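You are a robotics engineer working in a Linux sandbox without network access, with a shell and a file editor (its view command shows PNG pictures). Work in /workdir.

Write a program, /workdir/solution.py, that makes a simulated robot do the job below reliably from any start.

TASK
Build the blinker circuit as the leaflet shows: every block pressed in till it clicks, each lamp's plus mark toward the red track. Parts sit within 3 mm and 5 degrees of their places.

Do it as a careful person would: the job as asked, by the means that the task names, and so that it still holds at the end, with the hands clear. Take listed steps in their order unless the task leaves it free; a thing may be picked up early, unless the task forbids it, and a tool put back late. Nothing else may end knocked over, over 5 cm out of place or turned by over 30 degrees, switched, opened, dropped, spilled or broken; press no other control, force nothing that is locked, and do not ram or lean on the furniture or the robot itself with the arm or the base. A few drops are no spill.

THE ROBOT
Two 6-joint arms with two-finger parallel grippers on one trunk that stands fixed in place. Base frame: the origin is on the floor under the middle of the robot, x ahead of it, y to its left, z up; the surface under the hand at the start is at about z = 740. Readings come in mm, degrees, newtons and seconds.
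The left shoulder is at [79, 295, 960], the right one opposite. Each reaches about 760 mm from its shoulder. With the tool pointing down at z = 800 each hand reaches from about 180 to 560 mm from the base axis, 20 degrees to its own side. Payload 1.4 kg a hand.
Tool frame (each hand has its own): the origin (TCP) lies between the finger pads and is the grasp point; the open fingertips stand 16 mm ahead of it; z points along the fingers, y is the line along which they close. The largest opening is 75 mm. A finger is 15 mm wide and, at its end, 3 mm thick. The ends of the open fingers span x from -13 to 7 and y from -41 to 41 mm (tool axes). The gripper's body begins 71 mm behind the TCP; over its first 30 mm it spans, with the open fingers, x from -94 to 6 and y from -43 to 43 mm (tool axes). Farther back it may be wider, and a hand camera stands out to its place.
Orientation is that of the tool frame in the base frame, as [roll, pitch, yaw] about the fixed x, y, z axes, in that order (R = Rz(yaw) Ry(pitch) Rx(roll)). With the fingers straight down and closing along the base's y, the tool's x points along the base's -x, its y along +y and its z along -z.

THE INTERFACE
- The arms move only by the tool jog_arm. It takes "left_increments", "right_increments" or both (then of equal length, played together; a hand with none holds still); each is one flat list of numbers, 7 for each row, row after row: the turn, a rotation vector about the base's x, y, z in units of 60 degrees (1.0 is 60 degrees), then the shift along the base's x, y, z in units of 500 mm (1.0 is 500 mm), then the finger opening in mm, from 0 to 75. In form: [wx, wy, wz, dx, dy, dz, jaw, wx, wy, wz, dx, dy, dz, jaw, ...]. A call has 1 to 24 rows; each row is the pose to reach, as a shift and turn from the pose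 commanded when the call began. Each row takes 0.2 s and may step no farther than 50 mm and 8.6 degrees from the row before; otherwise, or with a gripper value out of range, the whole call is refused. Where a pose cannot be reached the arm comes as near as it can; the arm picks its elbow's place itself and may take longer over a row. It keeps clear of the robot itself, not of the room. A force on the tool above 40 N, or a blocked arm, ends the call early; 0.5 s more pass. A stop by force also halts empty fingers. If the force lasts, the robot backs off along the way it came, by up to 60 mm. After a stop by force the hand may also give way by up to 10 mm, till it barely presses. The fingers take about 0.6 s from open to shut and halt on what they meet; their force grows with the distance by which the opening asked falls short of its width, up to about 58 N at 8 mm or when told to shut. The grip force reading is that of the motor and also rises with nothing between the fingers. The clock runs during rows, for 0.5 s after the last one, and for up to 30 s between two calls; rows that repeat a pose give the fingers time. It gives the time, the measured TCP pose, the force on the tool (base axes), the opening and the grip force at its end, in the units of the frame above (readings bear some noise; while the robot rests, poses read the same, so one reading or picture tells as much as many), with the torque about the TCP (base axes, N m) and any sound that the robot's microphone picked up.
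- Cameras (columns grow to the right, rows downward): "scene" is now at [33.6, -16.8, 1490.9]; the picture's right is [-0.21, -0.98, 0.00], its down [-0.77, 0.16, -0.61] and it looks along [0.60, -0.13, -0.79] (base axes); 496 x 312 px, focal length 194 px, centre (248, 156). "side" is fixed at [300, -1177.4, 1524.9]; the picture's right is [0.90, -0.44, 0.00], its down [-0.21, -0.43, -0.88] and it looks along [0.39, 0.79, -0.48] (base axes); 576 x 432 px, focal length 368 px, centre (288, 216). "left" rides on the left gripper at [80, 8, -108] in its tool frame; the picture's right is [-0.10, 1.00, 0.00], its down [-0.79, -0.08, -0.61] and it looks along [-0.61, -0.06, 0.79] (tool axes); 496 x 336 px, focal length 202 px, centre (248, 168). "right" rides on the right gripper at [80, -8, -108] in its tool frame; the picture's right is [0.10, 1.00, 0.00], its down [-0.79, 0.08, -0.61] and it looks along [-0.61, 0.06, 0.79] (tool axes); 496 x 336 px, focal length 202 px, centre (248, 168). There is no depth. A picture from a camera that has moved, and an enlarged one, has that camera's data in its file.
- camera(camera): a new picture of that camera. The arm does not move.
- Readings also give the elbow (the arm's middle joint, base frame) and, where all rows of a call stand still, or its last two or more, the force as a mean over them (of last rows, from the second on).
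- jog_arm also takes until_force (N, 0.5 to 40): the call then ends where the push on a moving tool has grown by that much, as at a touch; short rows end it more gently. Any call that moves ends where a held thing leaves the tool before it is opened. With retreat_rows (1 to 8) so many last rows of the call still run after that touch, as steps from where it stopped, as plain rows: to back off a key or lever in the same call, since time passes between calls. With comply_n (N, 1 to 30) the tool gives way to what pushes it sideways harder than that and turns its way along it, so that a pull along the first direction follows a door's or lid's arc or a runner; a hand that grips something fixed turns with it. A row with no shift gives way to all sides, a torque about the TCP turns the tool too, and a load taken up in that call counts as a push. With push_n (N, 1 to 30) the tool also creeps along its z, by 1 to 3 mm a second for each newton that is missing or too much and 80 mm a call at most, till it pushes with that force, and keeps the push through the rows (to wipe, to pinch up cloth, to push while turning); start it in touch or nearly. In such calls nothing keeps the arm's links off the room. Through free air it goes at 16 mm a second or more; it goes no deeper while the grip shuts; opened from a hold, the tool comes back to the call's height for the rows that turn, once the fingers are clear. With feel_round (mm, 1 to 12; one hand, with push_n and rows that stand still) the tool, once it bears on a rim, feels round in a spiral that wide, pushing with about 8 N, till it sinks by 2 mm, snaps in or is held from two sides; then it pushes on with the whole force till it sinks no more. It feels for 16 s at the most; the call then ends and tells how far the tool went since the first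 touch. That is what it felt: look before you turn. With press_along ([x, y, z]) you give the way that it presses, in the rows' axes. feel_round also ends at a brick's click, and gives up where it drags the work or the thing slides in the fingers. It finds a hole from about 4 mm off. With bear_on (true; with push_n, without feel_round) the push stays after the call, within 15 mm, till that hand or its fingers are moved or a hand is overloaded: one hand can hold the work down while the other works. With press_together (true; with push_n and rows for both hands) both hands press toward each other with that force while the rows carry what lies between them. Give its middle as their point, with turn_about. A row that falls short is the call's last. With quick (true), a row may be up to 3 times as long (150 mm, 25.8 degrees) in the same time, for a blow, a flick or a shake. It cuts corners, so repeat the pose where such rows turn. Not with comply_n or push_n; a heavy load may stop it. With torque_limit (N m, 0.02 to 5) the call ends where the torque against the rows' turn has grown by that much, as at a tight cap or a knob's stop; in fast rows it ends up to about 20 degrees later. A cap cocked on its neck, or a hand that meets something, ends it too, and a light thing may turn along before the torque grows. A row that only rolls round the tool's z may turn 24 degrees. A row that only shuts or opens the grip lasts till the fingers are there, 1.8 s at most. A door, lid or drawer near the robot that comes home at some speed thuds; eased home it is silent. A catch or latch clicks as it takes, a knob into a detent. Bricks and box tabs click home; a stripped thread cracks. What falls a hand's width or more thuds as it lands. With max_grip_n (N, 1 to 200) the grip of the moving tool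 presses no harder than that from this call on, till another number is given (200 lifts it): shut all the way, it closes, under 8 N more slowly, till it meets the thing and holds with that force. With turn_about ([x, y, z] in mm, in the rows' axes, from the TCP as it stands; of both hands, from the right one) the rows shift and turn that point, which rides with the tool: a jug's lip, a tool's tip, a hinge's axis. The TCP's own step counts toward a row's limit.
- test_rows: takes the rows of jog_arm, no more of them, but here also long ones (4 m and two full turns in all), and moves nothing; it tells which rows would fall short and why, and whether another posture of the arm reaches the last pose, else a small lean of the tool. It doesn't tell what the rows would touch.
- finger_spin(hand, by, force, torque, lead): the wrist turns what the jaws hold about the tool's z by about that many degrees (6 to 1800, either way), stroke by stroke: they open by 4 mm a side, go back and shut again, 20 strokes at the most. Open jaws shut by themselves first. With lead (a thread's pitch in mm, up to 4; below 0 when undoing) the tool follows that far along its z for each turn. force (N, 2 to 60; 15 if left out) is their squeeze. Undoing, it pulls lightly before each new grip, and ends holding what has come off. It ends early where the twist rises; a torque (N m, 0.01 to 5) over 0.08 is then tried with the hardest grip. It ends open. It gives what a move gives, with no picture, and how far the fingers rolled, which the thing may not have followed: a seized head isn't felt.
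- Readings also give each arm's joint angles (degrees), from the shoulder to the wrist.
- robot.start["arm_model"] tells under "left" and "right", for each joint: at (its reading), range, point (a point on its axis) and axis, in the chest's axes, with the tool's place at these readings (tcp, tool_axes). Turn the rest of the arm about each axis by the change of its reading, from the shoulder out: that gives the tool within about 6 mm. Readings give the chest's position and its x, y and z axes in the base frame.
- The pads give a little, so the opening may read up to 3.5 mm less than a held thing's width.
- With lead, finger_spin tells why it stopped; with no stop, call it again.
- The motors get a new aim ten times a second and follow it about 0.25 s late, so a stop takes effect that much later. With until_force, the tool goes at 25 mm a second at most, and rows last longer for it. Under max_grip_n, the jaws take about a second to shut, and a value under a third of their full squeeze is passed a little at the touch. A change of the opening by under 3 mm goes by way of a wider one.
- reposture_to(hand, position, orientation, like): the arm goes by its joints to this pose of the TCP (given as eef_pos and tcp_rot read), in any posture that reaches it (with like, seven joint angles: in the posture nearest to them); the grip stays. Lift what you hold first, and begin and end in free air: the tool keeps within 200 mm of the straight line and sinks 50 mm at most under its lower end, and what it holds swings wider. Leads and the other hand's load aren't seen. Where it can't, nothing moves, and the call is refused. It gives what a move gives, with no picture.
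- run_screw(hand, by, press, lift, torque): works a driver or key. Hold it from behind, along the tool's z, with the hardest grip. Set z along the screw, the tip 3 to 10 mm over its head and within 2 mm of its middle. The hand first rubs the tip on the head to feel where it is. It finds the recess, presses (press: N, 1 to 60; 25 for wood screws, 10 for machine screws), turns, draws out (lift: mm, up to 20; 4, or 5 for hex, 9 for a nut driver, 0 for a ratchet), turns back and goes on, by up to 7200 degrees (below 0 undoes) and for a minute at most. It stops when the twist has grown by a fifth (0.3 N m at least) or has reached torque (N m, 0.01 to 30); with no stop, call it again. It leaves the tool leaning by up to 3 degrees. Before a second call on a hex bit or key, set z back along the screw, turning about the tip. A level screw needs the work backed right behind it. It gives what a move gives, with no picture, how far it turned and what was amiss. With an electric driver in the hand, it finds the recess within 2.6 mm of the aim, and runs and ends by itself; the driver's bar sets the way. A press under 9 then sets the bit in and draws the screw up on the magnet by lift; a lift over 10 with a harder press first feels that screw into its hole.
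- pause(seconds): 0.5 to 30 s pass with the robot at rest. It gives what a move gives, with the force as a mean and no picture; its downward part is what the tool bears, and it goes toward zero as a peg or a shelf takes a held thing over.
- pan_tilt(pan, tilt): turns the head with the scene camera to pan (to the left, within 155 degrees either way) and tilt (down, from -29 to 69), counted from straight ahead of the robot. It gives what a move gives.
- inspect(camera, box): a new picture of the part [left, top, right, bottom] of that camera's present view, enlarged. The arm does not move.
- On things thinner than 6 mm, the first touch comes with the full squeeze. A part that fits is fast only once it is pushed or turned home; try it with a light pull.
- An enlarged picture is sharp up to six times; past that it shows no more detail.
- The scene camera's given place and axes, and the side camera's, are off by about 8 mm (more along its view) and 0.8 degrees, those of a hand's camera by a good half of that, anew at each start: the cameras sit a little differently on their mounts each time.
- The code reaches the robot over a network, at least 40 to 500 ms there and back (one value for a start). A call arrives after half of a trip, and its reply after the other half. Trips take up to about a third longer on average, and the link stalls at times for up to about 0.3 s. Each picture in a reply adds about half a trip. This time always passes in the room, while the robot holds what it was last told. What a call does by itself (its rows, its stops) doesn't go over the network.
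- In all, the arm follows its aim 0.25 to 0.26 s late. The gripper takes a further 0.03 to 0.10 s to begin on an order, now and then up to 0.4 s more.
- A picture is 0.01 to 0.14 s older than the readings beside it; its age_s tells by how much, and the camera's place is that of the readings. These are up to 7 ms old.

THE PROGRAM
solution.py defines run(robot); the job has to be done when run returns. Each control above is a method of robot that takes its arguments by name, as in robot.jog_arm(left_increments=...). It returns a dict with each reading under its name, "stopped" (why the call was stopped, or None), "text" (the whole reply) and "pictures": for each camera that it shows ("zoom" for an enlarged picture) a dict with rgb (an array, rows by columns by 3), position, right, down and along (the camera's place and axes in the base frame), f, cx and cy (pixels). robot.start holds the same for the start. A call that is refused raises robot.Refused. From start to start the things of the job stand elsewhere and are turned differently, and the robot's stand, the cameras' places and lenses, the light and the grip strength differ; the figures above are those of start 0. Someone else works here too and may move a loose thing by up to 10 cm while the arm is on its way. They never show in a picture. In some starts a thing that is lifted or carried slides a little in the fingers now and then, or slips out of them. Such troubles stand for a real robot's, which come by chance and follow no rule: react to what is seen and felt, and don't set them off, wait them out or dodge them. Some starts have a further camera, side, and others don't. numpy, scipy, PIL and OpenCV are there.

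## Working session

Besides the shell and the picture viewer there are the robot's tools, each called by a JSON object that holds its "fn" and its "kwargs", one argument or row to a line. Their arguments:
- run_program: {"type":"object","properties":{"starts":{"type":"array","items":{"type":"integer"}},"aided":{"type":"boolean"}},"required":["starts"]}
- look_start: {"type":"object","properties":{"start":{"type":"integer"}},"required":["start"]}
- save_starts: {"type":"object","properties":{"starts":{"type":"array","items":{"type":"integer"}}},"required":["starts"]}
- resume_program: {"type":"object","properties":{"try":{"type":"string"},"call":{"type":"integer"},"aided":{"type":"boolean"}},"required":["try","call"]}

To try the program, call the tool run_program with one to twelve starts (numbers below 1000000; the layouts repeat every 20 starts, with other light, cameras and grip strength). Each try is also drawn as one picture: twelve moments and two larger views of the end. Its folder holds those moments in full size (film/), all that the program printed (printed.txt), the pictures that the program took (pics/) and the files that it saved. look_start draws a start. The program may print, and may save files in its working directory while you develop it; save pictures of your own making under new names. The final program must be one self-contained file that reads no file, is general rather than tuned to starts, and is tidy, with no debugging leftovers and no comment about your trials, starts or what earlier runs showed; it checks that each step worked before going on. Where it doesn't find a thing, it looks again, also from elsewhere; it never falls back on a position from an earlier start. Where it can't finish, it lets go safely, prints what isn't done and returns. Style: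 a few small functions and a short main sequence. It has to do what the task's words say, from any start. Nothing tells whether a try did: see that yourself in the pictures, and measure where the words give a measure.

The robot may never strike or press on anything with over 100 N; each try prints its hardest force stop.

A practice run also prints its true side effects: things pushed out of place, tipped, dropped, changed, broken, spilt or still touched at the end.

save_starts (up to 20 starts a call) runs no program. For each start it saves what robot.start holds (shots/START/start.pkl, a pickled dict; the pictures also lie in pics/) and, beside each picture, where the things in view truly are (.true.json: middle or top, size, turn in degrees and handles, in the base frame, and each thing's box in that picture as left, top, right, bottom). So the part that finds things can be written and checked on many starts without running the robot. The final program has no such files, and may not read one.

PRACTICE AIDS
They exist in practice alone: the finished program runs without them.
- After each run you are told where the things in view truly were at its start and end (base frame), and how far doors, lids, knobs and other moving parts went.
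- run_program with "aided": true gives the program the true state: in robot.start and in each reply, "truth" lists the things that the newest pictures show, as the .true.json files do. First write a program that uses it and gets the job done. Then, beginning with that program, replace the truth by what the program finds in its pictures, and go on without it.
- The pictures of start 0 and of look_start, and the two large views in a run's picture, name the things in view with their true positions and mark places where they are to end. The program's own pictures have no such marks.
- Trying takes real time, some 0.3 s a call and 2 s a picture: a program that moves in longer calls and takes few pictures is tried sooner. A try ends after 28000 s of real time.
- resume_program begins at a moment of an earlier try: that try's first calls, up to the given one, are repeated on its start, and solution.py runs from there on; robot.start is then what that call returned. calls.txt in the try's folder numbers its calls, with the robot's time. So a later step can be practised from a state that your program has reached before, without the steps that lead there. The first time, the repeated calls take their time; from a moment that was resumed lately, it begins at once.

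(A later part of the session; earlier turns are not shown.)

```bash
cd /workdir && ls && ls dev && cat dev/core.py
```

```text
dev
mont.py
pics
runs
shots
solution.py
start0
__pycache__
base.py
blk.py
core.py
ex.py
kin.py
pan.py
rec.py
import cv2
import numpy as np
from scipy import ndimage
from scipy.spatial.transform import Rotation

# The panel's drawing, in the panel's frame: origin in the middle of its face, x toward the red track, z up.
SOCKETS = [(x, y + s) for y in (95, -135) for x, s in
           ((67.5, 0), (48.5, 0), (17.5, 0), (-1.5, 0), (-40.5, 0), (-59.5, 9.5), (-59.5, -9.5))]
SOCKETS += [(x, y) for x in (49.5, 30.5) for y in (10, -50)] + [(-20, y) for y in (57.5, 38.5, -78.5, -97.5)]
SOCKETS += [(x, y) for x in (92, -92) for y in (128.5, 147.5, 161.5)]
TRACKS = [[(92, 128.5), (92, -135), (67.5, -135)], [(92, 95), (67.5, 95)], [(92, 10), (49.5, 10)],
          [(92, -50), (49.5, -50)], [(-92, 128.5), (-92, -144.5), (-59.5, -144.5)], [(-92, 85.5), (-59.5, 85.5)],
          [(92, 147.5), (92, 161.5)], [(-92, 147.5), (-92, 161.5)], [(-20, 95), (-20, 57.5)],
          [(-20, -135), (-20, -97.5)], [(-20, 38.5), (-20, 10), (30.5, 10)], [(-20, -78.5), (-20, -50), (30.5, -50)],
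          [(-20, 10), (-59.5, -50), (-59.5, -125.5)], [(-20, -50), (-78.8, 39.8), (-78.8, 104.5), (-59.5, 104.5)]]
TRACKS += [[(a, y), (b, y)] for y in (95, -135) for a, b in ((48.5, 17.5), (-1.5, -40.5))]
UP = np.array([0.0, 0.0, 1.0])
FINGERS_DOWN = np.diag([-1.0, 1.0, -1.0])


def turn(degrees):
    return cv2.Rodrigues(np.radians(np.asarray(degrees, float)))[0]


def frame(place=(0, 0, 0), axes=np.eye(3)):
    pose = np.eye(4)
    pose[:3, :3], pose[:3, 3] = axes, place
    return pose


def nudged(pose, step):
    """The pose shifted by step[:3] (mm) and turned about its origin by step[3:] (degrees)."""
    return frame(pose[:3, 3] + step[:3], turn(step[3:]) @ pose[:3, :3])


def step_between(a, b):
    return np.r_[b[:3, 3] - a[:3, 3], Rotation.from_matrix(b[:3, :3] @ a[:3, :3].T).as_rotvec(degrees=True)]


def raised(pose, height):
    return frame(UP * height) @ pose


def carry(pose, points):
    return np.asarray(points) @ pose[:3, :3].T + pose[:3, 3]


def slopes(function, x, size=0.01):
    base = function(x)
    return np.array([(function(x + e * size) - base) / size for e in np.eye(len(x))]).T


def on_face(points):
    points = np.asarray(points, float)
    return np.concatenate([points, np.zeros(points.shape[:-1] + (1,))], -1)


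def hand_pose(place, yaw, lean):
    return frame(place, turn([0, 0, yaw]) @ turn([0, -lean, 0]) @ FINGERS_DOWN)


class View:
    """A picture with its lens, and the pose of its camera."""

    def __init__(self, picture, pose=None):
        self.rgb = picture["rgb"].astype(np.float32)
        self.f, self.centre = picture["f"], np.array([picture["cx"], picture["cy"]]) - 0.5
        axes = Rotation.from_matrix(np.c_[picture["right"], picture["down"], picture["along"]]).as_matrix()
        self.read_pose = frame(picture["position"], axes)
        self.pose = pose

    def pixels(self, points, pose=None):
        pose = self.pose if pose is None else pose
        local = (points - pose[:3, 3]) @ pose[:3, :3]
        return local[..., :2] / np.maximum(local[..., 2:], 1) * self.f + self.centre

    def at_height(self, pixels, height):
        rays = np.c_[(np.atleast_2d(pixels) - self.centre) / self.f, np.ones(len(np.atleast_2d(pixels)))]
        rays = rays @ self.pose[:3, :3].T
        return self.pose[:3, 3] + rays * (height - self.pose[2, 3]) / np.minimum(rays[:, 2:], -1e-3)


def sample(image, pixels):
    grid = pixels.reshape(pixels.shape[0], -1, 2).astype(np.float32)
    values = cv2.remap(image, grid, None, cv2.INTER_LINEAR, borderValue=(np.nan,) * 4)
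    return values.reshape(pixels.shape[:-1] + image.shape[2:])


def track_points():
    points, ways = [], []
    for track in TRACKS:
        for a, b in zip(np.array(track, float), np.array(track[1:], float)):
            length = np.linalg.norm(b - a)
            for s in np.arange(7, length - 6, 4):
                points.append(a + (b - a) * s / length)
                ways.append((b - a) / length)
    return on_face(points), on_face(ways)


TRACK_POINTS, TRACK_WAYS = track_points()


def search_panel(view, pose, tilts, yaws, reach):
    """Tries camera tilts and turns, and slides the panel's drawing over the picture. Gives the best camera pose."""
    grey, size = view.rgb.min(2), int(max(7, view.f / 18)) | 1
    paper = cv2.morphologyEx(cv2.GaussianBlur(grey, (0, 0), 0.7), cv2.MORPH_CLOSE, np.ones((size, size)))
    ink = np.clip((paper - grey) / (paper + 10), 0, 1) * np.clip((paper / np.percentile(paper, 95) - 0.5) * 5, 0, 1)
    drawing = np.zeros((170, 113), np.float32)
    cv2.polylines(drawing, [np.int32((np.array(t) / 2 + [56, 85]) * 16) for t in TRACKS], False, 1, 1, 8, 4)
    for x, y in SOCKETS:
        cv2.circle(drawing, (int((x / 2 + 56) * 16), int((y / 2 + 85) * 16)), 24, 1, -1, 8, 4)
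    drawing = cv2.GaussianBlur(drawing, (0, 0), 1.5)
    drawing -= drawing.mean()
    n = reach // 2
    grid = on_face(np.stack(np.meshgrid(np.arange(-56 - n, 57 + n), np.arange(-85 - n, 85 + n)), -1) * 2)
    best = (-np.inf, pose)
    for axes in (turn([0, 0, yaw]) @ turn([a, b, 0]) for a in tilts for b in tilts for yaw in yaws):
        trial = frame(pose[:3, 3], axes @ pose[:3, :3])
        flat = cv2.GaussianBlur(np.nan_to_num(sample(ink, view.pixels(grid, trial))), (0, 0), 1.2)
        _, score, _, at = cv2.minMaxLoc(cv2.matchTemplate(np.minimum(flat, 0.15), drawing, cv2.TM_CCORR))
        if score > best[0]:
            trial[:2, 3] -= (np.array(at) - n) * 2
            best = (score, trial)
    return best[1]


def match_tracks(view, pose, reach):
    """Where the printed tracks lie near their expected places: points, their pixels, and the normals there."""
    across, offsets = np.cross(UP, TRACK_WAYS), np.arange(-reach - 4, reach + 4.01, 0.25)
    lines = TRACK_POINTS[:, None] + offsets[:, None] * across[:, None]
    grey = view.rgb.min(2)
    profile = np.mean([sample(grey, view.pixels(lines + k * TRACK_WAYS[:, None], pose)) for k in (-1, 0, 1)], 0)
    smooth = ndimage.gaussian_filter1d(profile, 2.8, axis=1)
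    sides = np.array([np.roll(smooth, 12, 1), np.roll(smooth, -12, 1)])
    paper = sides.min(0)
    depth = np.nan_to_num((paper - smooth) / (sides.max(0) + 1)) * (paper > 0.8 * sides.max(0))
    depth *= (np.abs(offsets) <= reach) * (1 - 0.3 * (offsets / reach) ** 2)
    rows, best = np.arange(len(lines)), depth.argmax(1)
    weight = np.nan_to_num(0.85 * paper[rows, best, None] - profile).clip(0)
    weight *= np.abs(offsets - offsets[best, None]) < 2.6
    found = TRACK_POINTS + across * ((weight @ offsets) / (weight.sum(1) + 1e-6))[:, None]
    here = view.pixels(TRACK_POINTS, pose)
    normal = (view.pixels(TRACK_POINTS + TRACK_WAYS, pose) - here)[:, ::-1] * [-1, 1]
    normal /= np.linalg.norm(normal, axis=1, keepdims=True) + 1e-9
    scale = np.abs(((view.pixels(TRACK_POINTS + across, pose) - here) * normal).sum(1))
    good = (depth[rows, best] > 0.12) & (weight.sum(1) > 0) & (scale > 0.4)
    return TRACK_POINTS[good], view.pixels(found[good], pose), normal[good]


def match_sockets(view, pose, reach):
    """The same for the sockets' dark middles; each one counts twice, along the picture's two axes."""
    offsets = np.arange(-reach - 6, reach + 6.01, 0.5)
    grid, bright = on_face(np.stack(np.meshgrid(offsets, offsets), -1)), view.rgb.max(2)
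    points, pixels = [], []
    for socket in on_face(SOCKETS):
        where = view.pixels(socket + grid, pose)
        patch = sample(bright, where)
        if np.isnan(patch).mean() > 0.4 or np.linalg.norm(where[0, 0] - where[[0, 1], [1, 0]], axis=1).min() < 0.3:
            continue
        patch = np.nan_to_num(patch)
        smooth = cv2.GaussianBlur(patch, (0, 0), 2) + 1e3 * (np.linalg.norm(grid, axis=2) > reach)
        dark, middle = smooth.min(), grid.reshape(-1, 3)[smooth.argmin()]
        ring = patch[np.abs(np.linalg.norm(grid - middle, axis=2) - 5.25) < 0.75]
        if dark >= 0.5 * np.median(ring) or np.percentile(ring, 25) < 0.7 * np.median(ring):
            continue
        for _ in range(3):
            weight = (0.7 * dark + 0.3 * np.median(ring) - patch).clip(1e-6)
            weight *= np.linalg.norm(grid - middle, axis=2) < 2.6
            middle = np.tensordot(weight, grid) / weight.sum()
        points += [socket] * 2
        pixels += [view.pixels(socket + middle, pose)] * 2
    return np.reshape(points, (-1, 3)), np.reshape(pixels, (-1, 2)), np.tile(np.eye(2), (len(points) // 2, 1))


def fit_pose(misses, pose, expected, spread, scale):
    """Robust fit of a pose to pixel misses, held to an expected pose. Gives the pose and its covariance."""
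    prior = np.linalg.inv(spread)
    for _ in range(5):
        miss, slope = misses(pose), slopes(lambda step: misses(nudged(pose, step)), np.zeros(6))
        weighted = slope.T / (scale ** 2 + miss ** 2)
        covariance = np.linalg.inv(weighted @ slope + prior)
        pose = nudged(pose, covariance @ (prior @ step_between(pose, expected) - weighted @ miss))
    return pose, covariance


def fit_panel(view, pose, expected, spread, reaches):
    """The camera's pose over the panel, its covariance, and how many marks agree with it."""
    for reach in reaches:
        points, pixels, normals = map(np.concatenate, zip(match_tracks(view, pose, reach),
                                                          match_sockets(view, pose, reach)))

        def misses(camera):
            return ((view.pixels(points, camera) - pixels) * normals).sum(1)
        pose, covariance = fit_pose(misses, pose, expected, spread, reach / 4)
    return pose, covariance, int((np.abs(misses(pose)) < 0.5).sum())


class Arm:
    """One arm. It learns from pictures of the panel where its hand truly is, and moves in the panel's frame."""
    FRICTION = np.array([0.35, 1.25, 0.9, 0.9, 0.75, 0.6])   # degrees by which each joint trails its command
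    PLAY = np.array([0.2, 0.06, 0.02, 0.04, 0.07, 0.05])     # degrees by which each link trails its motor
    # Spread of the unknowns: joint offsets, sag, the arm's base, the camera's mount, a rest that varies with place.
    SPREAD = np.r_[1.5, 1.5, 1.5, 3, 3, 2, 1, 1, 1, 20, 20, 10, 1, 1, 5, 1, 1, 1, 0.5, 0.5, 0.5,
                   0.5, 0.5, 0.5, 0.12, 0.12, 0.12]

    def __init__(self, robot, side):
        self.robot, self.side, self.sign = robot, side, 1 if side == "left" else -1
        start, model = robot.start, robot.start["arm_model"][side]
        chest = frame(start["chest position"], np.array(start["chest axes"]).T)
        self.joints = [i for i, axis in enumerate(model["axis"]) if np.any(axis)]
        self.zero, self.limits, pivots, axes = (np.array(model[key])[self.joints]
                                                for key in ("at", "range", "point", "axis"))
        self.pivots, self.axes = carry(chest, pivots), axes @ chest[:3, :3].T
        self.axes /= np.linalg.norm(self.axes, axis=1, keepdims=True)
        self.home = self.read_pose(start)
        self.mount = self.read_mount = np.linalg.inv(self.home) @ View(start["pictures"][side]).read_pose
        self.command, self.aim, self.jaw = self.home, self.zero, 75
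        self.base = frame()
        self.unknowns, self.covariance = np.zeros(len(self.SPREAD)), np.diag(self.SPREAD ** 2)
        self.q = self.zero
        self.take_reading(start)

    def read_pose(self, reply):
        axes = Rotation.from_euler("xyz", reply[self.side + "_tcp_rot"], degrees=True).as_matrix()
        return frame(reply[self.side + "_eef_pos"], axes)

    def chain(self, q):
        """The tool's pose by the arm's drawing, and how it changes with each joint."""
        pose, axes, pivots = np.eye(4), [], []
        for axis, pivot, angle in zip(self.axes, self.pivots, q - self.zero):
            axes.append(pose[:3, :3] @ axis)
            pivots.append(carry(pose, pivot))
            spin = turn(axis * angle)
            pose = pose @ frame(pivot - spin @ pivot, spin)
        pose = pose @ self.home
        return pose, np.vstack([np.radians(np.cross(axes, pose[:3, 3] - pivots)).T, np.transpose(axes)])

    def tool(self, q=None, unknowns=None):
        """The tool's true pose, at the present or at given joint readings."""
        x = self.unknowns if unknowns is None else unknowns
        q = self.q - self.PLAY * np.tanh((self.aim - self.q) / 0.4) if q is None else q
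        pose, slope = self.chain(q)
        lever = np.degrees(slope[2]) + np.cross(slope[3:].T, pose[:3, :3] @ [-44, 0, -120])[:, 2]
        pose = self.chain(q + x[:6] + np.r_[0, x[6:9], 0, 0] * lever / 400)[0]
        pose = nudged(frame(self.pivots[0]), x[9:15]) @ frame(-self.pivots[0]) @ pose
        return self.base @ pose @ nudged(frame(), x[15:21] + x[21:])

    def solve(self, goal, q=None, pose_at=None):
        """Joint readings that bring the tool to the goal, and by how much they miss it."""
        q, weights = self.q if q is None else q, np.array([1, 1, 1, 4, 4, 4])
        axes = np.eye(6) if pose_at else np.kron(np.eye(2), self.base[:3, :3])
        for _ in range(40):
            miss = step_between((pose_at or self.tool)(q), goal) * weights
            if np.abs(miss).max() < 0.02:
                break
            slope = axes @ self.chain(q)[1] * weights[:, None]
            step = np.linalg.solve(slope.T @ slope + 0.05 * np.eye(6), slope.T @ miss)
            q = np.clip(q + step * min(1, 15 / np.abs(step).max()), *self.limits.T)
        return q, np.abs(miss).max()

    def take_reading(self, reply):
        self.reply, before = reply, self.q
        q = np.array(reply[self.side + "_joint angles"])[self.joints]
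        pose, slope = self.chain(q)
        weights = np.array([0.15, 0.15, 0.15, 1, 1, 1])
        rows = np.vstack([slope * weights[:, None], np.eye(6)])
        miss = np.r_[step_between(pose, self.read_pose(reply)) * weights, np.zeros(6)]
        self.q = q + np.linalg.lstsq(rows, miss, rcond=None)[0]
        self.gap = reply[self.side + "_finger_gap"]
        self.force = np.array(reply[self.side + "_contact_force"])
        keep = np.r_[np.ones(21), np.full(6, 0.95 * np.exp(-np.linalg.norm(self.q - before) / 25))]
        self.unknowns *= keep
        self.covariance = self.covariance * np.outer(keep, keep) + np.diag((1 - keep ** 2) * self.SPREAD ** 2)

    def jog(self, aim, jaw=None, pace=1.0, hold=0, **options):
        """Commands the joints to the aim along a straight line of the tool."""
        self.jaw = self.jaw if jaw is None else jaw
        goal = self.chain(aim)[0]
        step = step_between(self.command, goal)
        count = int(np.ceil(max(np.linalg.norm(step[:3]) / 40, np.linalg.norm(step[3:]) / 8, 1e-3) / pace))
        shares = np.r_[np.linspace(0, 1, count + 1)[1:], np.ones(hold)]
        for first in range(0, len(shares), 24):
            part = shares[first:first + 24] - (shares[first - 1] if first else 0)
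            rows = np.c_[np.outer(part, np.r_[step[3:] / 60, step[:3] / 500]), np.full(len(part), self.jaw)]
            reply = self.robot.jog_arm(**{self.side + "_increments": rows.ravel().tolist()}, **options)
            if reply["stopped"]:
                break
        self.command, self.aim = goal, aim
        self.take_reading(reply)
        return reply

    def move(self, goal, **options):
        """Moves the tool to the goal, allowing for the joints' friction."""
        q = self.solve(goal)[0]
        return self.jog(q + self.FRICTION * np.clip((q - self.q) / 0.15, -1, 1), **options)

    def anchor(self):
        """Makes the command known again after a call in which the robot chose it."""
        pose = self.chain(self.q)[0]
        angles = Rotation.from_matrix(pose[:3, :3]).as_euler("xyz", degrees=True)
        reply = self.robot.reposture_to(hand=self.side, position=pose[:3, 3].tolist(), orientation=angles.tolist(),
                                        like=self.reply[self.side + "_joint angles"])
        self.command, self.aim = pose, self.q
        self.take_reading(reply)

    def picture(self, box=None):
        reply = self.robot.inspect(camera=self.side, box=box) if box else self.robot.camera(camera=self.side)
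        view = View(next(iter(reply["pictures"].values())))
        self.q = self.solve(view.read_pose, pose_at=lambda q: self.chain(q)[0] @ self.read_mount)[0]
        view.pose = self.tool() @ self.mount
        return view

    def sight(self, view, guess=None):
        """Corrects the arm's model by the panel as the view shows it. Tells how many marks agreed."""
        def shift(x):
            return step_between(view.pose, self.tool(None, x) @ self.mount)
        slope = slopes(shift, self.unknowns)
        spread = slope @ self.covariance @ slope.T
        pose, covariance, marks = fit_panel(view, view.pose if guess is None else guess, view.pose, spread, (7, 4, 2))
        if marks >= 15:
            seen, before = step_between(view.pose, pose), self.unknowns
            for _ in range(3):
                slope = slopes(shift, self.unknowns)
                spread = slope @ self.covariance @ slope.T
                gain = self.covariance @ slope.T @ np.linalg.inv(spread)
                self.unknowns = before + gain @ (seen - shift(self.unknowns) + slope @ (self.unknowns - before))
            self.covariance = self.covariance - gain @ (spread - covariance) @ gain.T
            view.pose = pose
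        return marks

    def measure_mount(self, views):
        """Finds where the camera sits from the open fingertips, which alone stay dark in all the views."""
        view, grey = views[0], np.max([v.rgb.mean(2) for v in views], 0)
        parts = ndimage.label(grey < (np.percentile(grey, 60) + np.percentile(grey, 1)) / 2)[0]
        tips, seen = np.array([(4.7, s * (self.gap / 2 + 2), 16) for s in (-1, 1)]), []
        for tip in tips:
            column, row = view.pixels(tip + [-12, np.sign(tip[1]) * 6, -22], self.mount).astype(int)
            rows, columns = np.nonzero(parts == parts[row, column])
            end = rows < rows.min() + view.f / 100
            seen.append((columns[end].mean(), rows[end].mean()))

        def misses(camera):
            return (view.pixels(tips, camera) - seen).ravel()
        mount = self.mount
        for scale in (50, 1):
            mount = fit_pose(misses, mount, self.mount, np.diag([100, 100, 100, 1e-4, 1e-4, 1e-4]), scale / 5)[0]
        if np.abs(misses(mount)).max() > 4 or np.linalg.norm(mount[:3, 3] - self.mount[:3, 3]) > 15:
            return False
        self.mount = mount
        return True
```

```bash
cd /workdir && cat dev/blk.py dev/ex.py dev/rec.py solution.py
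```

```text
from core import *
HEIGHT, ROUND, PIN = 22.0, 1.0, 13.0

def outline(size, eye):
    """Points on a rounded block's outline as seen from the eye (both in the block's frame), and the edges' ways."""
    half = np.array(size) / 2 - ROUND
    middle = UP * size[2] / 2
    points, ways, outward = [], [], []
    for along in range(3):
        a, b = np.eye(3)[(along + 1) % 3], np.eye(3)[(along + 2) % 3]
        for a, b in ((a, b), (a, -b), (-a, b), (-a, -b)):
            edge, way = middle + (a + b) * half, np.eye(3)[along]
            normal = np.cross(way, eye - edge)
            normal *= np.sign(normal @ (a + b)) / np.linalg.norm(normal)
            if min(normal @ a, normal @ b) < 0:
                continue
            for s in np.linspace(-half[along] + 2, half[along] - 2, int(half[along] / 1.5)):
                points.append(edge + way * s + normal * ROUND)
                ways.append(way)
                outward.append(normal)
    return np.array(points), np.array(ways), np.array(outward)


def match_outline(view, size, pose, reach, free):
    points, ways, outward = outline(size, carry(np.linalg.inv(pose), view.pose[:3, 3]))
    keep = free(points)
    points, ways, outward = points[keep], ways[keep], outward[keep]
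    offsets = np.arange(-reach - 1.5, reach + 1.51, 0.1)
    lines = points[:, None] + offsets[:, None] * outward[:, None]
    tone = np.sqrt(view.rgb)
    profile = np.mean([sample(tone, view.pixels(carry(pose, lines + k * ways[:, None])))
                       for k in (-1.2, -0.6, 0, 0.6, 1.2)], 0)
    blur = max(2.5, 8 * np.linalg.norm(pose[:3, 3] - view.pose[:3, 3]) / view.f)
    change = np.nan_to_num(np.linalg.norm(ndimage.gaussian_filter1d(profile, blur, axis=1, order=1), axis=2)) * blur
    rows, best = np.arange(len(points)), (change * (np.abs(offsets) <= reach) * (1 - 0.4 * (offsets / reach) ** 2)).argmax(1).clip(1, len(offsets) - 2)
    low, peak, high = (change[rows, best + k] for k in (-1, 0, 1))
    good = (peak > 0.12) & (peak > low) & (peak > high)
    shift = offsets[best] + 0.05 * (high - low) / np.maximum(2 * peak - low - high, 1e-6)
    here = view.pixels(carry(pose, points))
    normal = (view.pixels(carry(pose, points + ways)) - here)[:, ::-1] * [-1, 1]
    normal /= np.linalg.norm(normal, axis=1, keepdims=True)
    found = view.pixels(carry(pose, points + outward * shift[:, None]))
    return points[good], found[good], normal[good], len(points)


def fit_block(view, size, pose, expected, spread, reaches, free=lambda points: np.ones(len(points), bool)):
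    """A block's pose from its outline, and the share of the outline that agrees."""
    scale = view.f / np.linalg.norm(pose[:3, 3] - view.pose[:3, 3])
    for reach in reaches:
        points, pixels, normals, count = match_outline(view, size, pose, reach, free)

        def misses(block):
            return ((view.pixels(carry(block, points)) - pixels) * normals).sum(1) / scale
        pose, covariance = fit_pose(misses, pose, expected, spread, reach / 6)
    return pose, (np.abs(misses(pose)) < 0.3).sum() / count, (points, pixels, misses(pose))


def draw(view, size, pose, info=None, S=2):
    im = cv2.resize(view.rgb[..., ::-1].astype(np.uint8), None, fx=S, fy=S, interpolation=cv2.INTER_CUBIC)
    f = lambda uv: tuple(map(int, np.clip((uv + 0.5) * S, -9999, 9999)))
    pts = outline(size, carry(np.linalg.inv(pose), view.pose[:3, 3]))[0]
    for u in view.pixels(carry(pose, pts)): cv2.circle(im, f(u), 2, (0, 0, 255), -1)
    if info:
        for u in info[1]: cv2.circle(im, f(u), 1, (0, 255, 0), -1)
    pins = [(-9.5, 0, -PIN), (9.5, 0, -PIN)] if size[1] < 30 else [(9.5, 0, -PIN), (-9.5, 9.5, -PIN), (-9.5, -9.5, -PIN)]
    for u in view.pixels(carry(pose, np.array(pins))): cv2.drawMarker(im, f(u), (255, 0, 255), cv2.MARKER_CROSS, 9)
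    return im
from blk import *
from rec import Rec
import pickle
np.set_printoptions(precision=2,suppress=True,linewidth=200)
O=np.array([426,-20,774.]); inv=np.linalg.inv
def calibrate(a):
    a.base=frame(-O); vs=[]
    for p,yaw in (((-50,a.sign*130,150),-40),((-70,a.sign*60,150),0),((-80,a.sign*90,190),-20)):
        a.move(hand_pose(p,a.sign*yaw,0),hold=2); vs.append(a.picture([124,60,372,228]))
    print('mount',a.measure_mount(vs),a.mount[:3,3])
    v=a.picture(); g=search_panel(v,v.pose,(-6,-3,0,3,6),range(-12,13,3),120)
    print(a.sight(v,g))
    for p,yaw,lean in (((-50,a.sign*60,90),0,20),((-20,a.sign*70,70),-a.sign*80,15),((-40,a.sign*170,120),0,10)):
        a.move(hand_pose(p,yaw,lean),hold=2); v=a.picture(); p0=v.pose
        g=search_panel(v,v.pose,(-2,0,2),(-2,0,2),20)
        print(a.sight(v,g),step_between(p0,v.pose))
def tr(robot,name,near):
    c=[t for t in robot.truth if t['name'].startswith(name)]
    t=min(c,key=lambda t:np.linalg.norm(np.array(t['centre'])-O-near)); print('   truth',np.array(t['centre'])-O,t['yaw'],t['tilt'],t['foot_top_z']); return t
def servo(a,goal,n=6,tol=0.7,v=True):
    for i in range(n):
        q=a.solve(goal)[0]; e=q-a.q; u=a.aim-a.q
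        same=(u*e>0)&(np.abs(u)>0.5*a.FRICTION)&(np.abs(e)<1.5)
        aim=np.where(np.abs(e)<0.06,a.aim,np.where(same,a.aim+e,q+0.8*a.FRICTION*np.sign(e)))
        a.jog(aim,hold=2); e=step_between(a.tool(),goal)
        if v: print('   servo',e,a.aim-a.q)
        if np.abs(e[:2]).max()<tol and abs(e[2])<2*tol: break
def say(a,r): print('  ',r['stopped'],a.tool()[:3,3],'F',a.force,'gap',a.gap,r[a.side+'_finger_force'],'u',a.aim-a.q,[l for l in r['text'].split('\n') if not l.startswith(('left_','right_','chest','head','t:','left joints','right joints'))])
HELD=[177,108,319,204]
free=lambda p:(p[:,0]<-11)|(p[:,0]>17.5)
import pickle, numpy as np
class Rec:
    "records every call for offline work"
    def __init__(s,robot): s.r=robot; s.start=robot.start; s.Refused=robot.Refused; s.log=[('start',{},robot.start)]; s.truth=robot.start.get('truth')
    def __getattr__(s,n):
        def f(**kw):
            r=getattr(s.r,n)(**kw); s.log.append((n,kw,r))
            if r.get('truth'): s.truth=r['truth']
            return r
        return f
    def save(s): pickle.dump(s.log,open('log.pkl','wb'))
import sys; sys.path.insert(0,'/workdir/dev')
from ex import *
def run(robot):
    robot=Rec(robot); views=[]; rng=np.random.default_rng(0)
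    try:
        L=Arm(robot,'left'); calibrate(L); size=(38,19,22)
        def shot(a,box,tag):
            v=a.picture(box); views.append((tag,v,a.tool())); return v
        grip=hand_pose((-3,0,20),0,20)
        src=frame((-10,301,-8))
        L.move(raised(src@grip,40),jaw=45,hold=2); print(L.sight(shot(L,None,'pre')))
        v=shot(L,[165,70,331,182],'prez')
        S,sh,info=fit_block(v,size,src,src,np.diag([5,5,2,1,1,3.])**2,(5,3,1.5,.8,.6)); print('src',step_between(src,S),sh)
        G=S@grip; servo(L,raised(G,10),2); servo(L,G,4,1)
        r=L.jog(L.aim,jaw=0,hold=3); say(L,r)
        r=L.move(raised(G,50),pace=0.2); say(L,r)
        dst=frame((8,95,0)); held=inv(grip)
        def inhand():
            nonlocal held
            v=shot(L,HELD,'held'); T=L.tool(); P=T@held
            Q,sh,info=fit_block(v,size,P,P,np.diag([3,1,3,1,5,1.])**2,(4,2,1,.6),free); held=inv(T)@Q
            print('held',step_between(inv(grip),held),sh,'block',step_between(dst,Q)); cv2.imwrite(f'held{len(views)}.png',draw(v,size,Q,info))
        L.move(raised(dst@grip,50),hold=2); print(L.sight(shot(L,None,'over'))); inhand(); tr(robot,'blue res',dst[:3,3])
        for k,off in enumerate([(0,0),(1.5,0),(0,1.5),(-2.5,0),(0,-2.5),(3.5,0),(0,3.5),(0,0)]):
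            print('== try',off)
            goal=lambda h:frame((*off,h))@dst@inv(held)
            L.move(goal(28),hold=1); servo(L,goal(18),3,v=False); print(L.sight(shot(L,None,'over'))); 
            if k%3==0: inhand()
            servo(L,goal(15),5)
            for h in (12,9,6):
                q=L.solve(goal(h))[0]; r=L.jog(L.aim+q-L.solve(goal(h+3))[0],hold=1); print('  ',h,step_between(dst,L.tool()@held),L.force,r['stopped'])
            inhand()
        r=robot.jog_arm(left_increments=[0,0,0,0,0,0,0]*24,push_n=25,press_along=[0,0,-1]); L.take_reading(r); say(L,r); print(step_between(dst,L.tool()@held))
        inhand(); tr(robot,'blue res',dst[:3,3])
    finally:
        robot.save(); pickle.dump(views,open('views.pkl','wb'))
```

```bash
cd /workdir && ls runs runs/009_start8 runs/009_start8/pics | head -80; python3 - <<'E'
import pickle
log=pickle.load(open('runs/009_start8/log.pkl','rb'))
print(len(log))
keys=set()
for n,kw,r in log: keys|=set(r.keys())
print(keys)
for i,(n,kw,r) in enumerate(log):
    if 'push_n' in kw: print(i,r['text'])
    if 'sound' in r['text'].lower() or 'click' in r['text'].lower(): print(i,n,[l for l in r['text'].split('\n') if 'ound' in l or 'click' in l])
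E
```

```text
runs:
002_start13
003_start13
004_start13
005_start13
005_start8
006_start13
007_start13
008_start8
009_start8

runs/009_start8:
calls.txt
film
film.png
held11.png
held13.png
held14.png
held16.png
held18.png
held20.png
held21.png
held23.png
held24.png
held4.png
held6.png
held7.png
held9.png
log.pkl
pics
printed.txt
solution.py
views.pkl

runs/009_start8/pics:
000_left.json
000_left.png
000_right.json
000_right.png
000_scene.json
000_scene.png
000_side.json
000_side.png
002_zoom.json
002_zoom.png
004_zoom.json
004_zoom.png
007_zoom.json
007_zoom.png
008_left.json
008_left.png
010_left.json
010_left.png
013_left.json
013_left.png
015_left.json
015_left.png
018_left.json
018_left.png
019_zoom.json
019_zoom.png
031_left.json
031_left.png
032_zoom.json
032_zoom.png
038_left.json
038_left.png
039_zoom.json
039_zoom.png
050_zoom.json
050_zoom.png
054_left.json
054_left.png
063_zoom.json
063_zoom.png
068_left.json
068_left.png
079_zoom.json
079_zoom.png
085_left.json
136
{'stopped in row 16 (left hand)', 'right_tcp_rot', 'chest axes', 'right_contact_force', 'right_finger_force', 'taken', 'left_elbow', 'right_joint angles', 'truth', '2.99 times; it has an f, cx and cy of its own', 'pictures', 'right_eef_pos', 'chest position', "left joints allow a turn about the tool's z of", 'left_eef_pos', 'left_finger_force', 'left_joint angles', '3.49 times; it has an f, cx and cy of its own', 'left_finger_gap', 'head pan, tilt', 'arm_model', 'right_mean force', 't', 'right_elbow', '2.00 times; it has an f, cx and cy of its own', 'left_tcp_rot', 'left_wrist_torque', 'stopped', 'text', 'left_mean force', 'stops so far', 'left_contact_force', 'right_wrist_torque', 'right_finger_gap'}
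134 t: 141.3
left_eef_pos: [434.7, 71.6, 793.1]
left_tcp_rot: [-176.6, 19.1, -178.2]
left_contact_force: [-1.0, -0.4, 2.6]
left_mean force: [-5.95, 2.25, 17.28]
left_wrist_torque: [0.06, -0.06, 0.02]
left_finger_gap: 18.0
left_finger_force: 52.8
left_joint angles: [31.2, 38.6, 0.0, 96.6, 26.9, 97.3, 31.3]
left_elbow: [217.2, 206.1, 1166.7]
right_eef_pos: [283.6, -425.2, 970.0]
right_tcp_rot: [179.9, -0.8, 179.4]
right_contact_force: [-0.6, -0.1, -0.1]
right_mean force: [-0.01, 0.0, 0.08]
right_wrist_torque: [-0.01, 0.0, 0.0]
right_finger_gap: 75.0
right_finger_force: 0.1
right_joint angles: [-25.1, 5.8, 0.0, 100.8, 74.1, 90.2, -24.4]
right_elbow: [102.0, -320.8, 1225.4]
left joints allow a turn about the tool's z of: [150.0, -80.0]
chest position: [-0.0, -0.0, 960.0]
chest axes: [[1.0, 0.0, 0.0001], [0.0, 1.0, 0.0], [-0.0001, 0.0, 1.0]]
head pan, tilt: [-5.0, 60.2]
stops so far: 1, the hardest at 40 N
stopped in row 16 (left hand): the force on the tool passed its limit at 40 N (the readings are from after the stop); the commanded pose is now the measured one
```

```bash
cd /workdir && tail -22 runs/009_start8/printed.txt | cut -c1-330; python3 - <<'E'
import pickle
log=pickle.load(open('runs/009_start8/log.pkl','rb'))
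for i,(n,kw,r) in enumerate(log):
    if r.get('truth') and i>20:
        t=[t for t in r['truth'] if t['name'].startswith('blue') and abs(t['centre'][1]-75)<20]
        if t: print(i,n,t[0]['centre'],t[0]['foot_top_z'],t[0]['tilt'],t[0]['yaw'])
print(t)
print(log[0][2]['text'][:3000])
E
```

```text
held [ 0.44 -5.4  -2.   -0.39  0.86 -0.81] 0.8076923076923077 block [-1.27  0.39 17.19  0.85  0.88  1.5 ]
   servo [ 0.99 -2.18  2.31 -0.08 -0.41 -0.17] [-0.05 -1.2   0.43 -0.63 -0.39 -0.42]
   servo [ 1.85 -1.82  2.06 -0.11 -0.54 -0.08] [ 0.3  -1.27 -0.94  0.53  0.73  0.46]
   servo [ 0.15 -0.46  0.69  0.03 -0.11 -0.06] [ 0.24 -1.27 -0.98 -0.63  0.75  0.43]
   12 [ 1.48  2.95 14.58 -0.19 -0.29  0.07] [-0.5  0.6 -2.5] None
   9 [ 3.75  1.2  14.8  -0.53 -0.78  0.08] [ 0.1  0.1 -0.2] None
   6 [ 6.19 -0.18 15.16 -0.84 -1.33  0.07] [ 1.1 -1.1 -0.3] None
held [-0.28 -6.06 -1.04  0.32 -0.09  0.44] 0.7692307692307693 block [ 7.26 -0.74 14.6  -1.06 -2.31 -1.26]
== try (0, 0)
164
   servo [ 0.54  1.62 -1.1   0.07 -0.03  0.27] [ 0.06  0.96  0.87 -0.9  -0.57  0.5 ]
   servo [ 0.75 -0.18  0.3  -0.01 -0.06  0.08] [-0.21  0.97  0.65 -0.78  0.58  0.49]
   servo [ 1.39  0.84  0.32  0.09 -0.08 -0.07] [ 0.09  0.98 -0.92  0.74  0.59  0.21]
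   servo [ 0.18  0.19 -1.24  0.03 -0.14 -0.22] [-0.19  0.95 -0.64  0.24  0.57 -0.67]
   12 [-1.06  0.66 13.96  0.18  0.46  0.17] [-4.2  2.4  0.4] None
   9 [-1.65  1.01 11.4   0.35  0.69  0.15] [-4.3  2.6  1. ] None
   6 [-1.56  0.95 11.42  0.34  0.68  0.15] [-3.3  0.7  2.6] None
held [-0.29 -6.33 -1.09  0.85 -0.1   1.01] 0.7307692307692307 block [-1.68  1.07 11.31  0.03  0.68 -0.46]
   stopped in row 16 (left hand): the force on the tool passed its limit at 40 N (the readings are from after the stop); the commanded pose is now the measured one [ 7.54 99.81 14.64] F [-1.  -0.4  2.6] gap 18.0 52.8 u [-0.27 -0.85 -0.35  1.8   0.44  0.47] ['stops so far: 1, the hardest at 40 N', 'stopped in row 16 (left hand): 
[ 2.32 -1.32 -4.32  0.22  0.1  -1.73]
held [-0.97 -6.39 -2.84  1.09 -0.6   0.98] 0.9230769230769231 block [ 2.01 -1.3  -2.23 -0.03 -0.39 -1.75]
   truth [ 8. 95.  7.] -90.0 0 [761.0, 802.0]
25 jog_arm [426.0, 69.0, 832.0] [812.0, 853.0] 0 -90.0
26 camera [426.0, 69.0, 832.0] [812.0, 853.0] 0 -90.0
27 inspect [426.0, 69.0, 832.0] [812.0, 853.0] 0 -90.0
28 jog_arm [427.0, 71.0, 807.0] [786.0, 827.0] 1 -90.0
29 jog_arm [430.0, 69.0, 802.0] [781.0, 822.0] 0 -90.0
30 jog_arm [429.0, 70.0, 799.0] [778.0, 820.0] 1 -90.0
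31 jog_arm [430.0, 69.0, 801.0] [780.0, 821.0] 1 -90.0
32 camera [430.0, 69.0, 801.0] [780.0, 821.0] 1 -90.0
33 inspect [430.0, 69.0, 801.0] [780.0, 822.0] 1 -90.0
34 jog_arm [430.0, 70.0, 794.0] [774.0, 815.0] 0 -90.0
35 jog_arm [431.0, 71.0, 794.0] [774.0, 815.0] 0 -90.0
36 jog_arm [431.0, 72.0, 796.0] [775.0, 816.0] 0 -90.0
37 jog_arm [434.0, 70.0, 798.0] [778.0, 819.0] 1 -90.0
38 jog_arm [433.0, 69.0, 797.0] [776.0, 817.0] 1 -90.0
39 jog_arm [433.0, 69.0, 795.0] [774.0, 816.0] 1 -90.0
40 jog_arm [434.0, 69.0, 795.0] [775.0, 816.0] 1 -90.0
41 jog_arm [434.0, 69.0, 794.0] [774.0, 815.0] 1 -90.0
42 inspect [434.0, 69.0, 794.0] [774.0, 815.0] 1 -90.0
43 jog_arm [434.0, 70.0, 810.0] [789.0, 830.0] 1 -90.0
44 jog_arm [433.0, 71.0, 801.0] [780.0, 821.0] 1 -90.0
45 jog_arm [434.0, 71.0, 800.0] [779.0, 820.0] 1 -90.0
46 camera [434.0, 71.0, 800.0] [779.0, 820.0] 1 -90.0
47 jog_arm [433.0, 71.0, 797.0] [777.0, 818.0] 1 -90.0
48 jog_arm [431.0, 72.0, 795.0] [775.0, 816.0] 0 -90.0
49 jog_arm [434.0, 70.0, 797.0] [776.0, 817.0] 1 -90.0
50 jog_arm [436.0, 69.0, 797.0] [777.0, 818.0] 1 -90.0
51 jog_arm [439.0, 67.0, 798.0] [777.0, 819.0] 2 -90.0
52 jog_arm [440.0, 66.0, 798.0] [777.0, 819.0] 2 -90.0
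53 inspect [440.0, 66.0, 798.0] [777.0, 819.0] 2 -90.0
54 jog_arm [431.0, 72.0, 808.0] [788.0, 828.0] 1 -90.0
55 jog_arm [430.0, 72.0, 802.0] [782.0, 823.0] 1 -89.0
56 jog_arm [429.0, 73.0, 797.0] [776.0, 817.0] 0 -90.0
57 jog_arm [430.0, 73.0, 798.0] [778.0, 819.0] 0 -90.0
58 camera [430.0, 73.0, 798.0] [778.0, 819.0] 0 -90.0
59 jog_arm [429.0, 74.0, 795.0] [774.0, 815.0] 0 -90.0
60 jog_arm [430.0, 73.0, 797.0] [776.0, 817.0] 0 -90.0
61 jog_arm [433.0, 71.0, 799.0] [778.0, 819.0] 1 -90.0
62 jog_arm [431.0, 72.0, 796.0] [776.0, 817.0] 1 -90.0
63 jog_arm [430.0, 73.0, 796.0] [775.0, 816.0] 0 -90.0
64 jog_arm [430.0, 73.0, 796.0] [775.0, 816.0] 0 -90.0
65 jog_arm [430.0, 73.0, 795.0] [775.0, 815.0] 0 -90.0
66 jog_arm [430.0, 73.0, 794.0] [774.0, 815.0] 0 -90.0
67 inspect [430.0, 73.0, 794.0] [774.0, 815.0] 0 -90.0
68 jog_arm [429.0, 72.0, 810.0] [790.0, 830.0] 0 -90.0
69 jog_arm [428.0, 72.0, 802.0] [781.0, 822.0] 0 -90.0
70 jog_arm [427.0, 72.0, 799.0] [779.0, 819.0] 0 -90.0
71 jog_arm [430.0, 70.0, 802.0] [781.0, 822.0] 0 -90.0
72 camera [430.0, 70.0, 802.0] [781.0, 822.0] 0 -90.0
73 inspect [430.0, 70.0, 802.0] [781.0, 822.0] 0 -90.0
74 jog_arm [428.0, 71.0, 799.0] [779.0, 819.0] 1 -90.0
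75 jog_arm [428.0, 72.0, 797.0] [777.0, 818.0] 1 -89.0
76 jog_arm [429.0, 70.0, 798.0] [777.0, 818.0] 1 -89.0
77 jog_arm [431.0, 70.0, 798.0] [777.0, 818.0] 0 -89.0
78 jog_arm [432.0, 69.0, 795.0] [775.0, 815.0] 0 -89.0
79 jog_arm [433.0, 69.0, 794.0] [774.0, 815.0] 0 -89.0
80 inspect [433.0, 69.0, 794.0] [774.0, 815.0] 0 -89.0
81 jog_arm [431.0, 68.0, 810.0] [789.0, 831.0] 1 -90.0
82 jog_arm [430.0, 69.0, 803.0] [782.0, 823.0] 1 -89.0
83 jog_arm [431.0, 68.0, 803.0] [782.0, 823.0] 1 -90.0
84 jog_arm [429.0, 68.0, 801.0] [780.0, 822.0] 1 -90.0
85 camera [429.0, 68.0, 801.0] [780.0, 822.0] 1 -90.0
86 jog_arm [430.0, 68.0, 798.0] [778.0, 819.0] 1 -90.0
87 jog_arm [428.0, 69.0, 796.0] [775.0, 817.0] 2 -90.0
88 jog_arm [429.0, 69.0, 796.0] [776.0, 817.0] 1 -90.0
89 jog_arm [433.0, 66.0, 800.0] [780.0, 820.0] 1 -90.0
90 jog_arm [430.0, 69.0, 797.0] [776.0, 817.0] 1 -90.0
91 jog_arm [432.0, 68.0, 797.0] [776.0, 817.0] 1 -90.0
92 jog_arm [433.0, 67.0, 796.0] [776.0, 817.0] 1 -90.0
93 jog_arm [432.0, 68.0, 794.0] [774.0, 815.0] 1 -90.0
94 inspect [432.0, 68.0, 794.0] [774.0, 815.0] 1 -90.0
95 jog_arm [433.0, 72.0, 810.0] [789.0, 830.0] 1 -89.0
96 jog_arm [434.0, 71.0, 801.0] [780.0, 822.0] 1 -89.0
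97 jog_arm [433.0, 72.0, 799.0] [779.0, 820.0] 1 -89.0
98 jog_arm [432.0, 72.0, 801.0] [780.0, 822.0] 2 -89.0
99 camera [432.0, 72.0, 801.0] [780.0, 822.0] 2 -89.0
100 jog_arm [433.0, 72.0, 799.0] [778.0, 819.0] 1 -89.0
101 jog_arm [433.0, 72.0, 799.0] [778.0, 819.0] 1 -89.0
102 jog_arm [436.0, 70.0, 799.0] [778.0, 819.0] 1 -89.0
103 jog_arm [434.0, 71.0, 797.0] [776.0, 818.0] 1 -89.0
104 jog_arm [434.0, 71.0, 796.0] [776.0, 817.0] 1 -89.0
105 jog_arm [435.0, 71.0, 796.0] [775.0, 816.0] 1 -89.0
106 jog_arm [436.0, 70.0, 795.0] [775.0, 815.0] 0 -89.0
107 inspect [436.0, 70.0, 795.0] [775.0, 815.0] 0 -89.0
108 jog_arm [429.0, 75.0, 810.0] [790.0, 830.0] 0 -89.0
109 jog_arm [431.0, 74.0, 803.0] [783.0, 824.0] 0 -89.0
110 jog_arm [431.0, 75.0, 799.0] [779.0, 819.0] 1 -89.0
111 jog_arm [432.0, 75.0, 799.0] [779.0, 820.0] 0 -89.0
112 camera [432.0, 75.0, 799.0] [779.0, 820.0] 0 -89.0
113 inspect [432.0, 75.0, 799.0] [779.0, 820.0] 0 -89.0
114 jog_arm [432.0, 80.0, 795.0] [774.0, 815.0] 1 -91.0
115 jog_arm [431.0, 81.0, 795.0] [774.0, 815.0] 1 -91.0
116 jog_arm [433.0, 80.0, 796.0] [775.0, 816.0] 1 -91.0
117 jog_arm [435.0, 79.0, 796.0] [776.0, 817.0] 1 -91.0
118 jog_arm [437.0, 77.0, 797.0] [776.0, 818.0] 2 -91.0
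119 jog_arm [440.0, 76.0, 797.0] [776.0, 819.0] 3 -91.0
120 inspect [440.0, 76.0, 797.0] [776.0, 819.0] 3 -91.0
121 jog_arm [431.0, 78.0, 809.0] [789.0, 830.0] 0 -89.0
122 jog_arm [431.0, 76.0, 800.0] [780.0, 821.0] 0 -89.0
123 jog_arm [431.0, 77.0, 800.0] [780.0, 820.0] 0 -89.0
124 jog_arm [431.0, 76.0, 801.0] [781.0, 822.0] 0 -90.0
125 camera [432.0, 76.0, 801.0] [781.0, 822.0] 0 -90.0
126 jog_arm [432.0, 75.0, 799.0] [779.0, 819.0] 0 -90.0
127 jog_arm [431.0, 75.0, 797.0] [777.0, 818.0] 0 -90.0
128 jog_arm [431.0, 75.0, 797.0] [777.0, 818.0] 0 -89.0
129 jog_arm [432.0, 75.0, 799.0] [779.0, 819.0] 0 -89.0
130 jog_arm [431.0, 75.0, 797.0] [776.0, 817.0] 0 -89.0
131 jog_arm [430.0, 76.0, 794.0] [774.0, 815.0] 1 -89.0
132 jog_arm [430.0, 76.0, 794.0] [774.0, 815.0] 1 -89.0
133 inspect [430.0, 76.0, 794.0] [774.0, 815.0] 1 -89.0
134 jog_arm [434.0, 75.0, 781.0] [761.0, 802.0] 0 -90.0
135 inspect [434.0, 75.0, 781.0] [761.0, 802.0] 0 -90.0
[{'name': 'blue resistor block', 'centre': [434.0, 75.0, 781.0], 'size': [19.0, 38.0, 40.0], 'yaw': -90.0, 'tilt': 0, 'foot_top_z': [761.0, 802.0]}]
t: 0.0
left_eef_pos: [338.8, 202.4, 972.4]
left_tcp_rot: [179.8, 0.0, 179.5]
left_contact_force: [0.3, -0.6, -0.8]
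left_wrist_torque: [-0.01, -0.02, 0.03]
left_finger_gap: 74.9
left_finger_force: 0.0
left_joint angles: [16.9, 14.3, 0.0, 90.2, 75.6, 90.2, 16.4]
left_elbow: [141.1, 276.4, 1217.0]
right_eef_pos: [283.7, -425.4, 970.1]
right_tcp_rot: [179.9, -0.7, 179.4]
right_contact_force: [-0.4, 0.2, 0.1]
right_wrist_torque: [0.03, 0.01, 0.02]
right_finger_gap: 75.0
right_finger_force: 0.1
right_joint angles: [-25.0, 5.9, 0.0, 100.7, 74.1, 90.2, -24.4]
right_elbow: [103.2, -320.3, 1226.6]
chest position: [0.1, -0.0, 960.0]
chest axes: [[1.0, -0.0004, 0.0], [0.0004, 1.0, 0.0], [0.0, 0.0, 1.0]]
head pan, tilt: [-5.0, 60.2]
```

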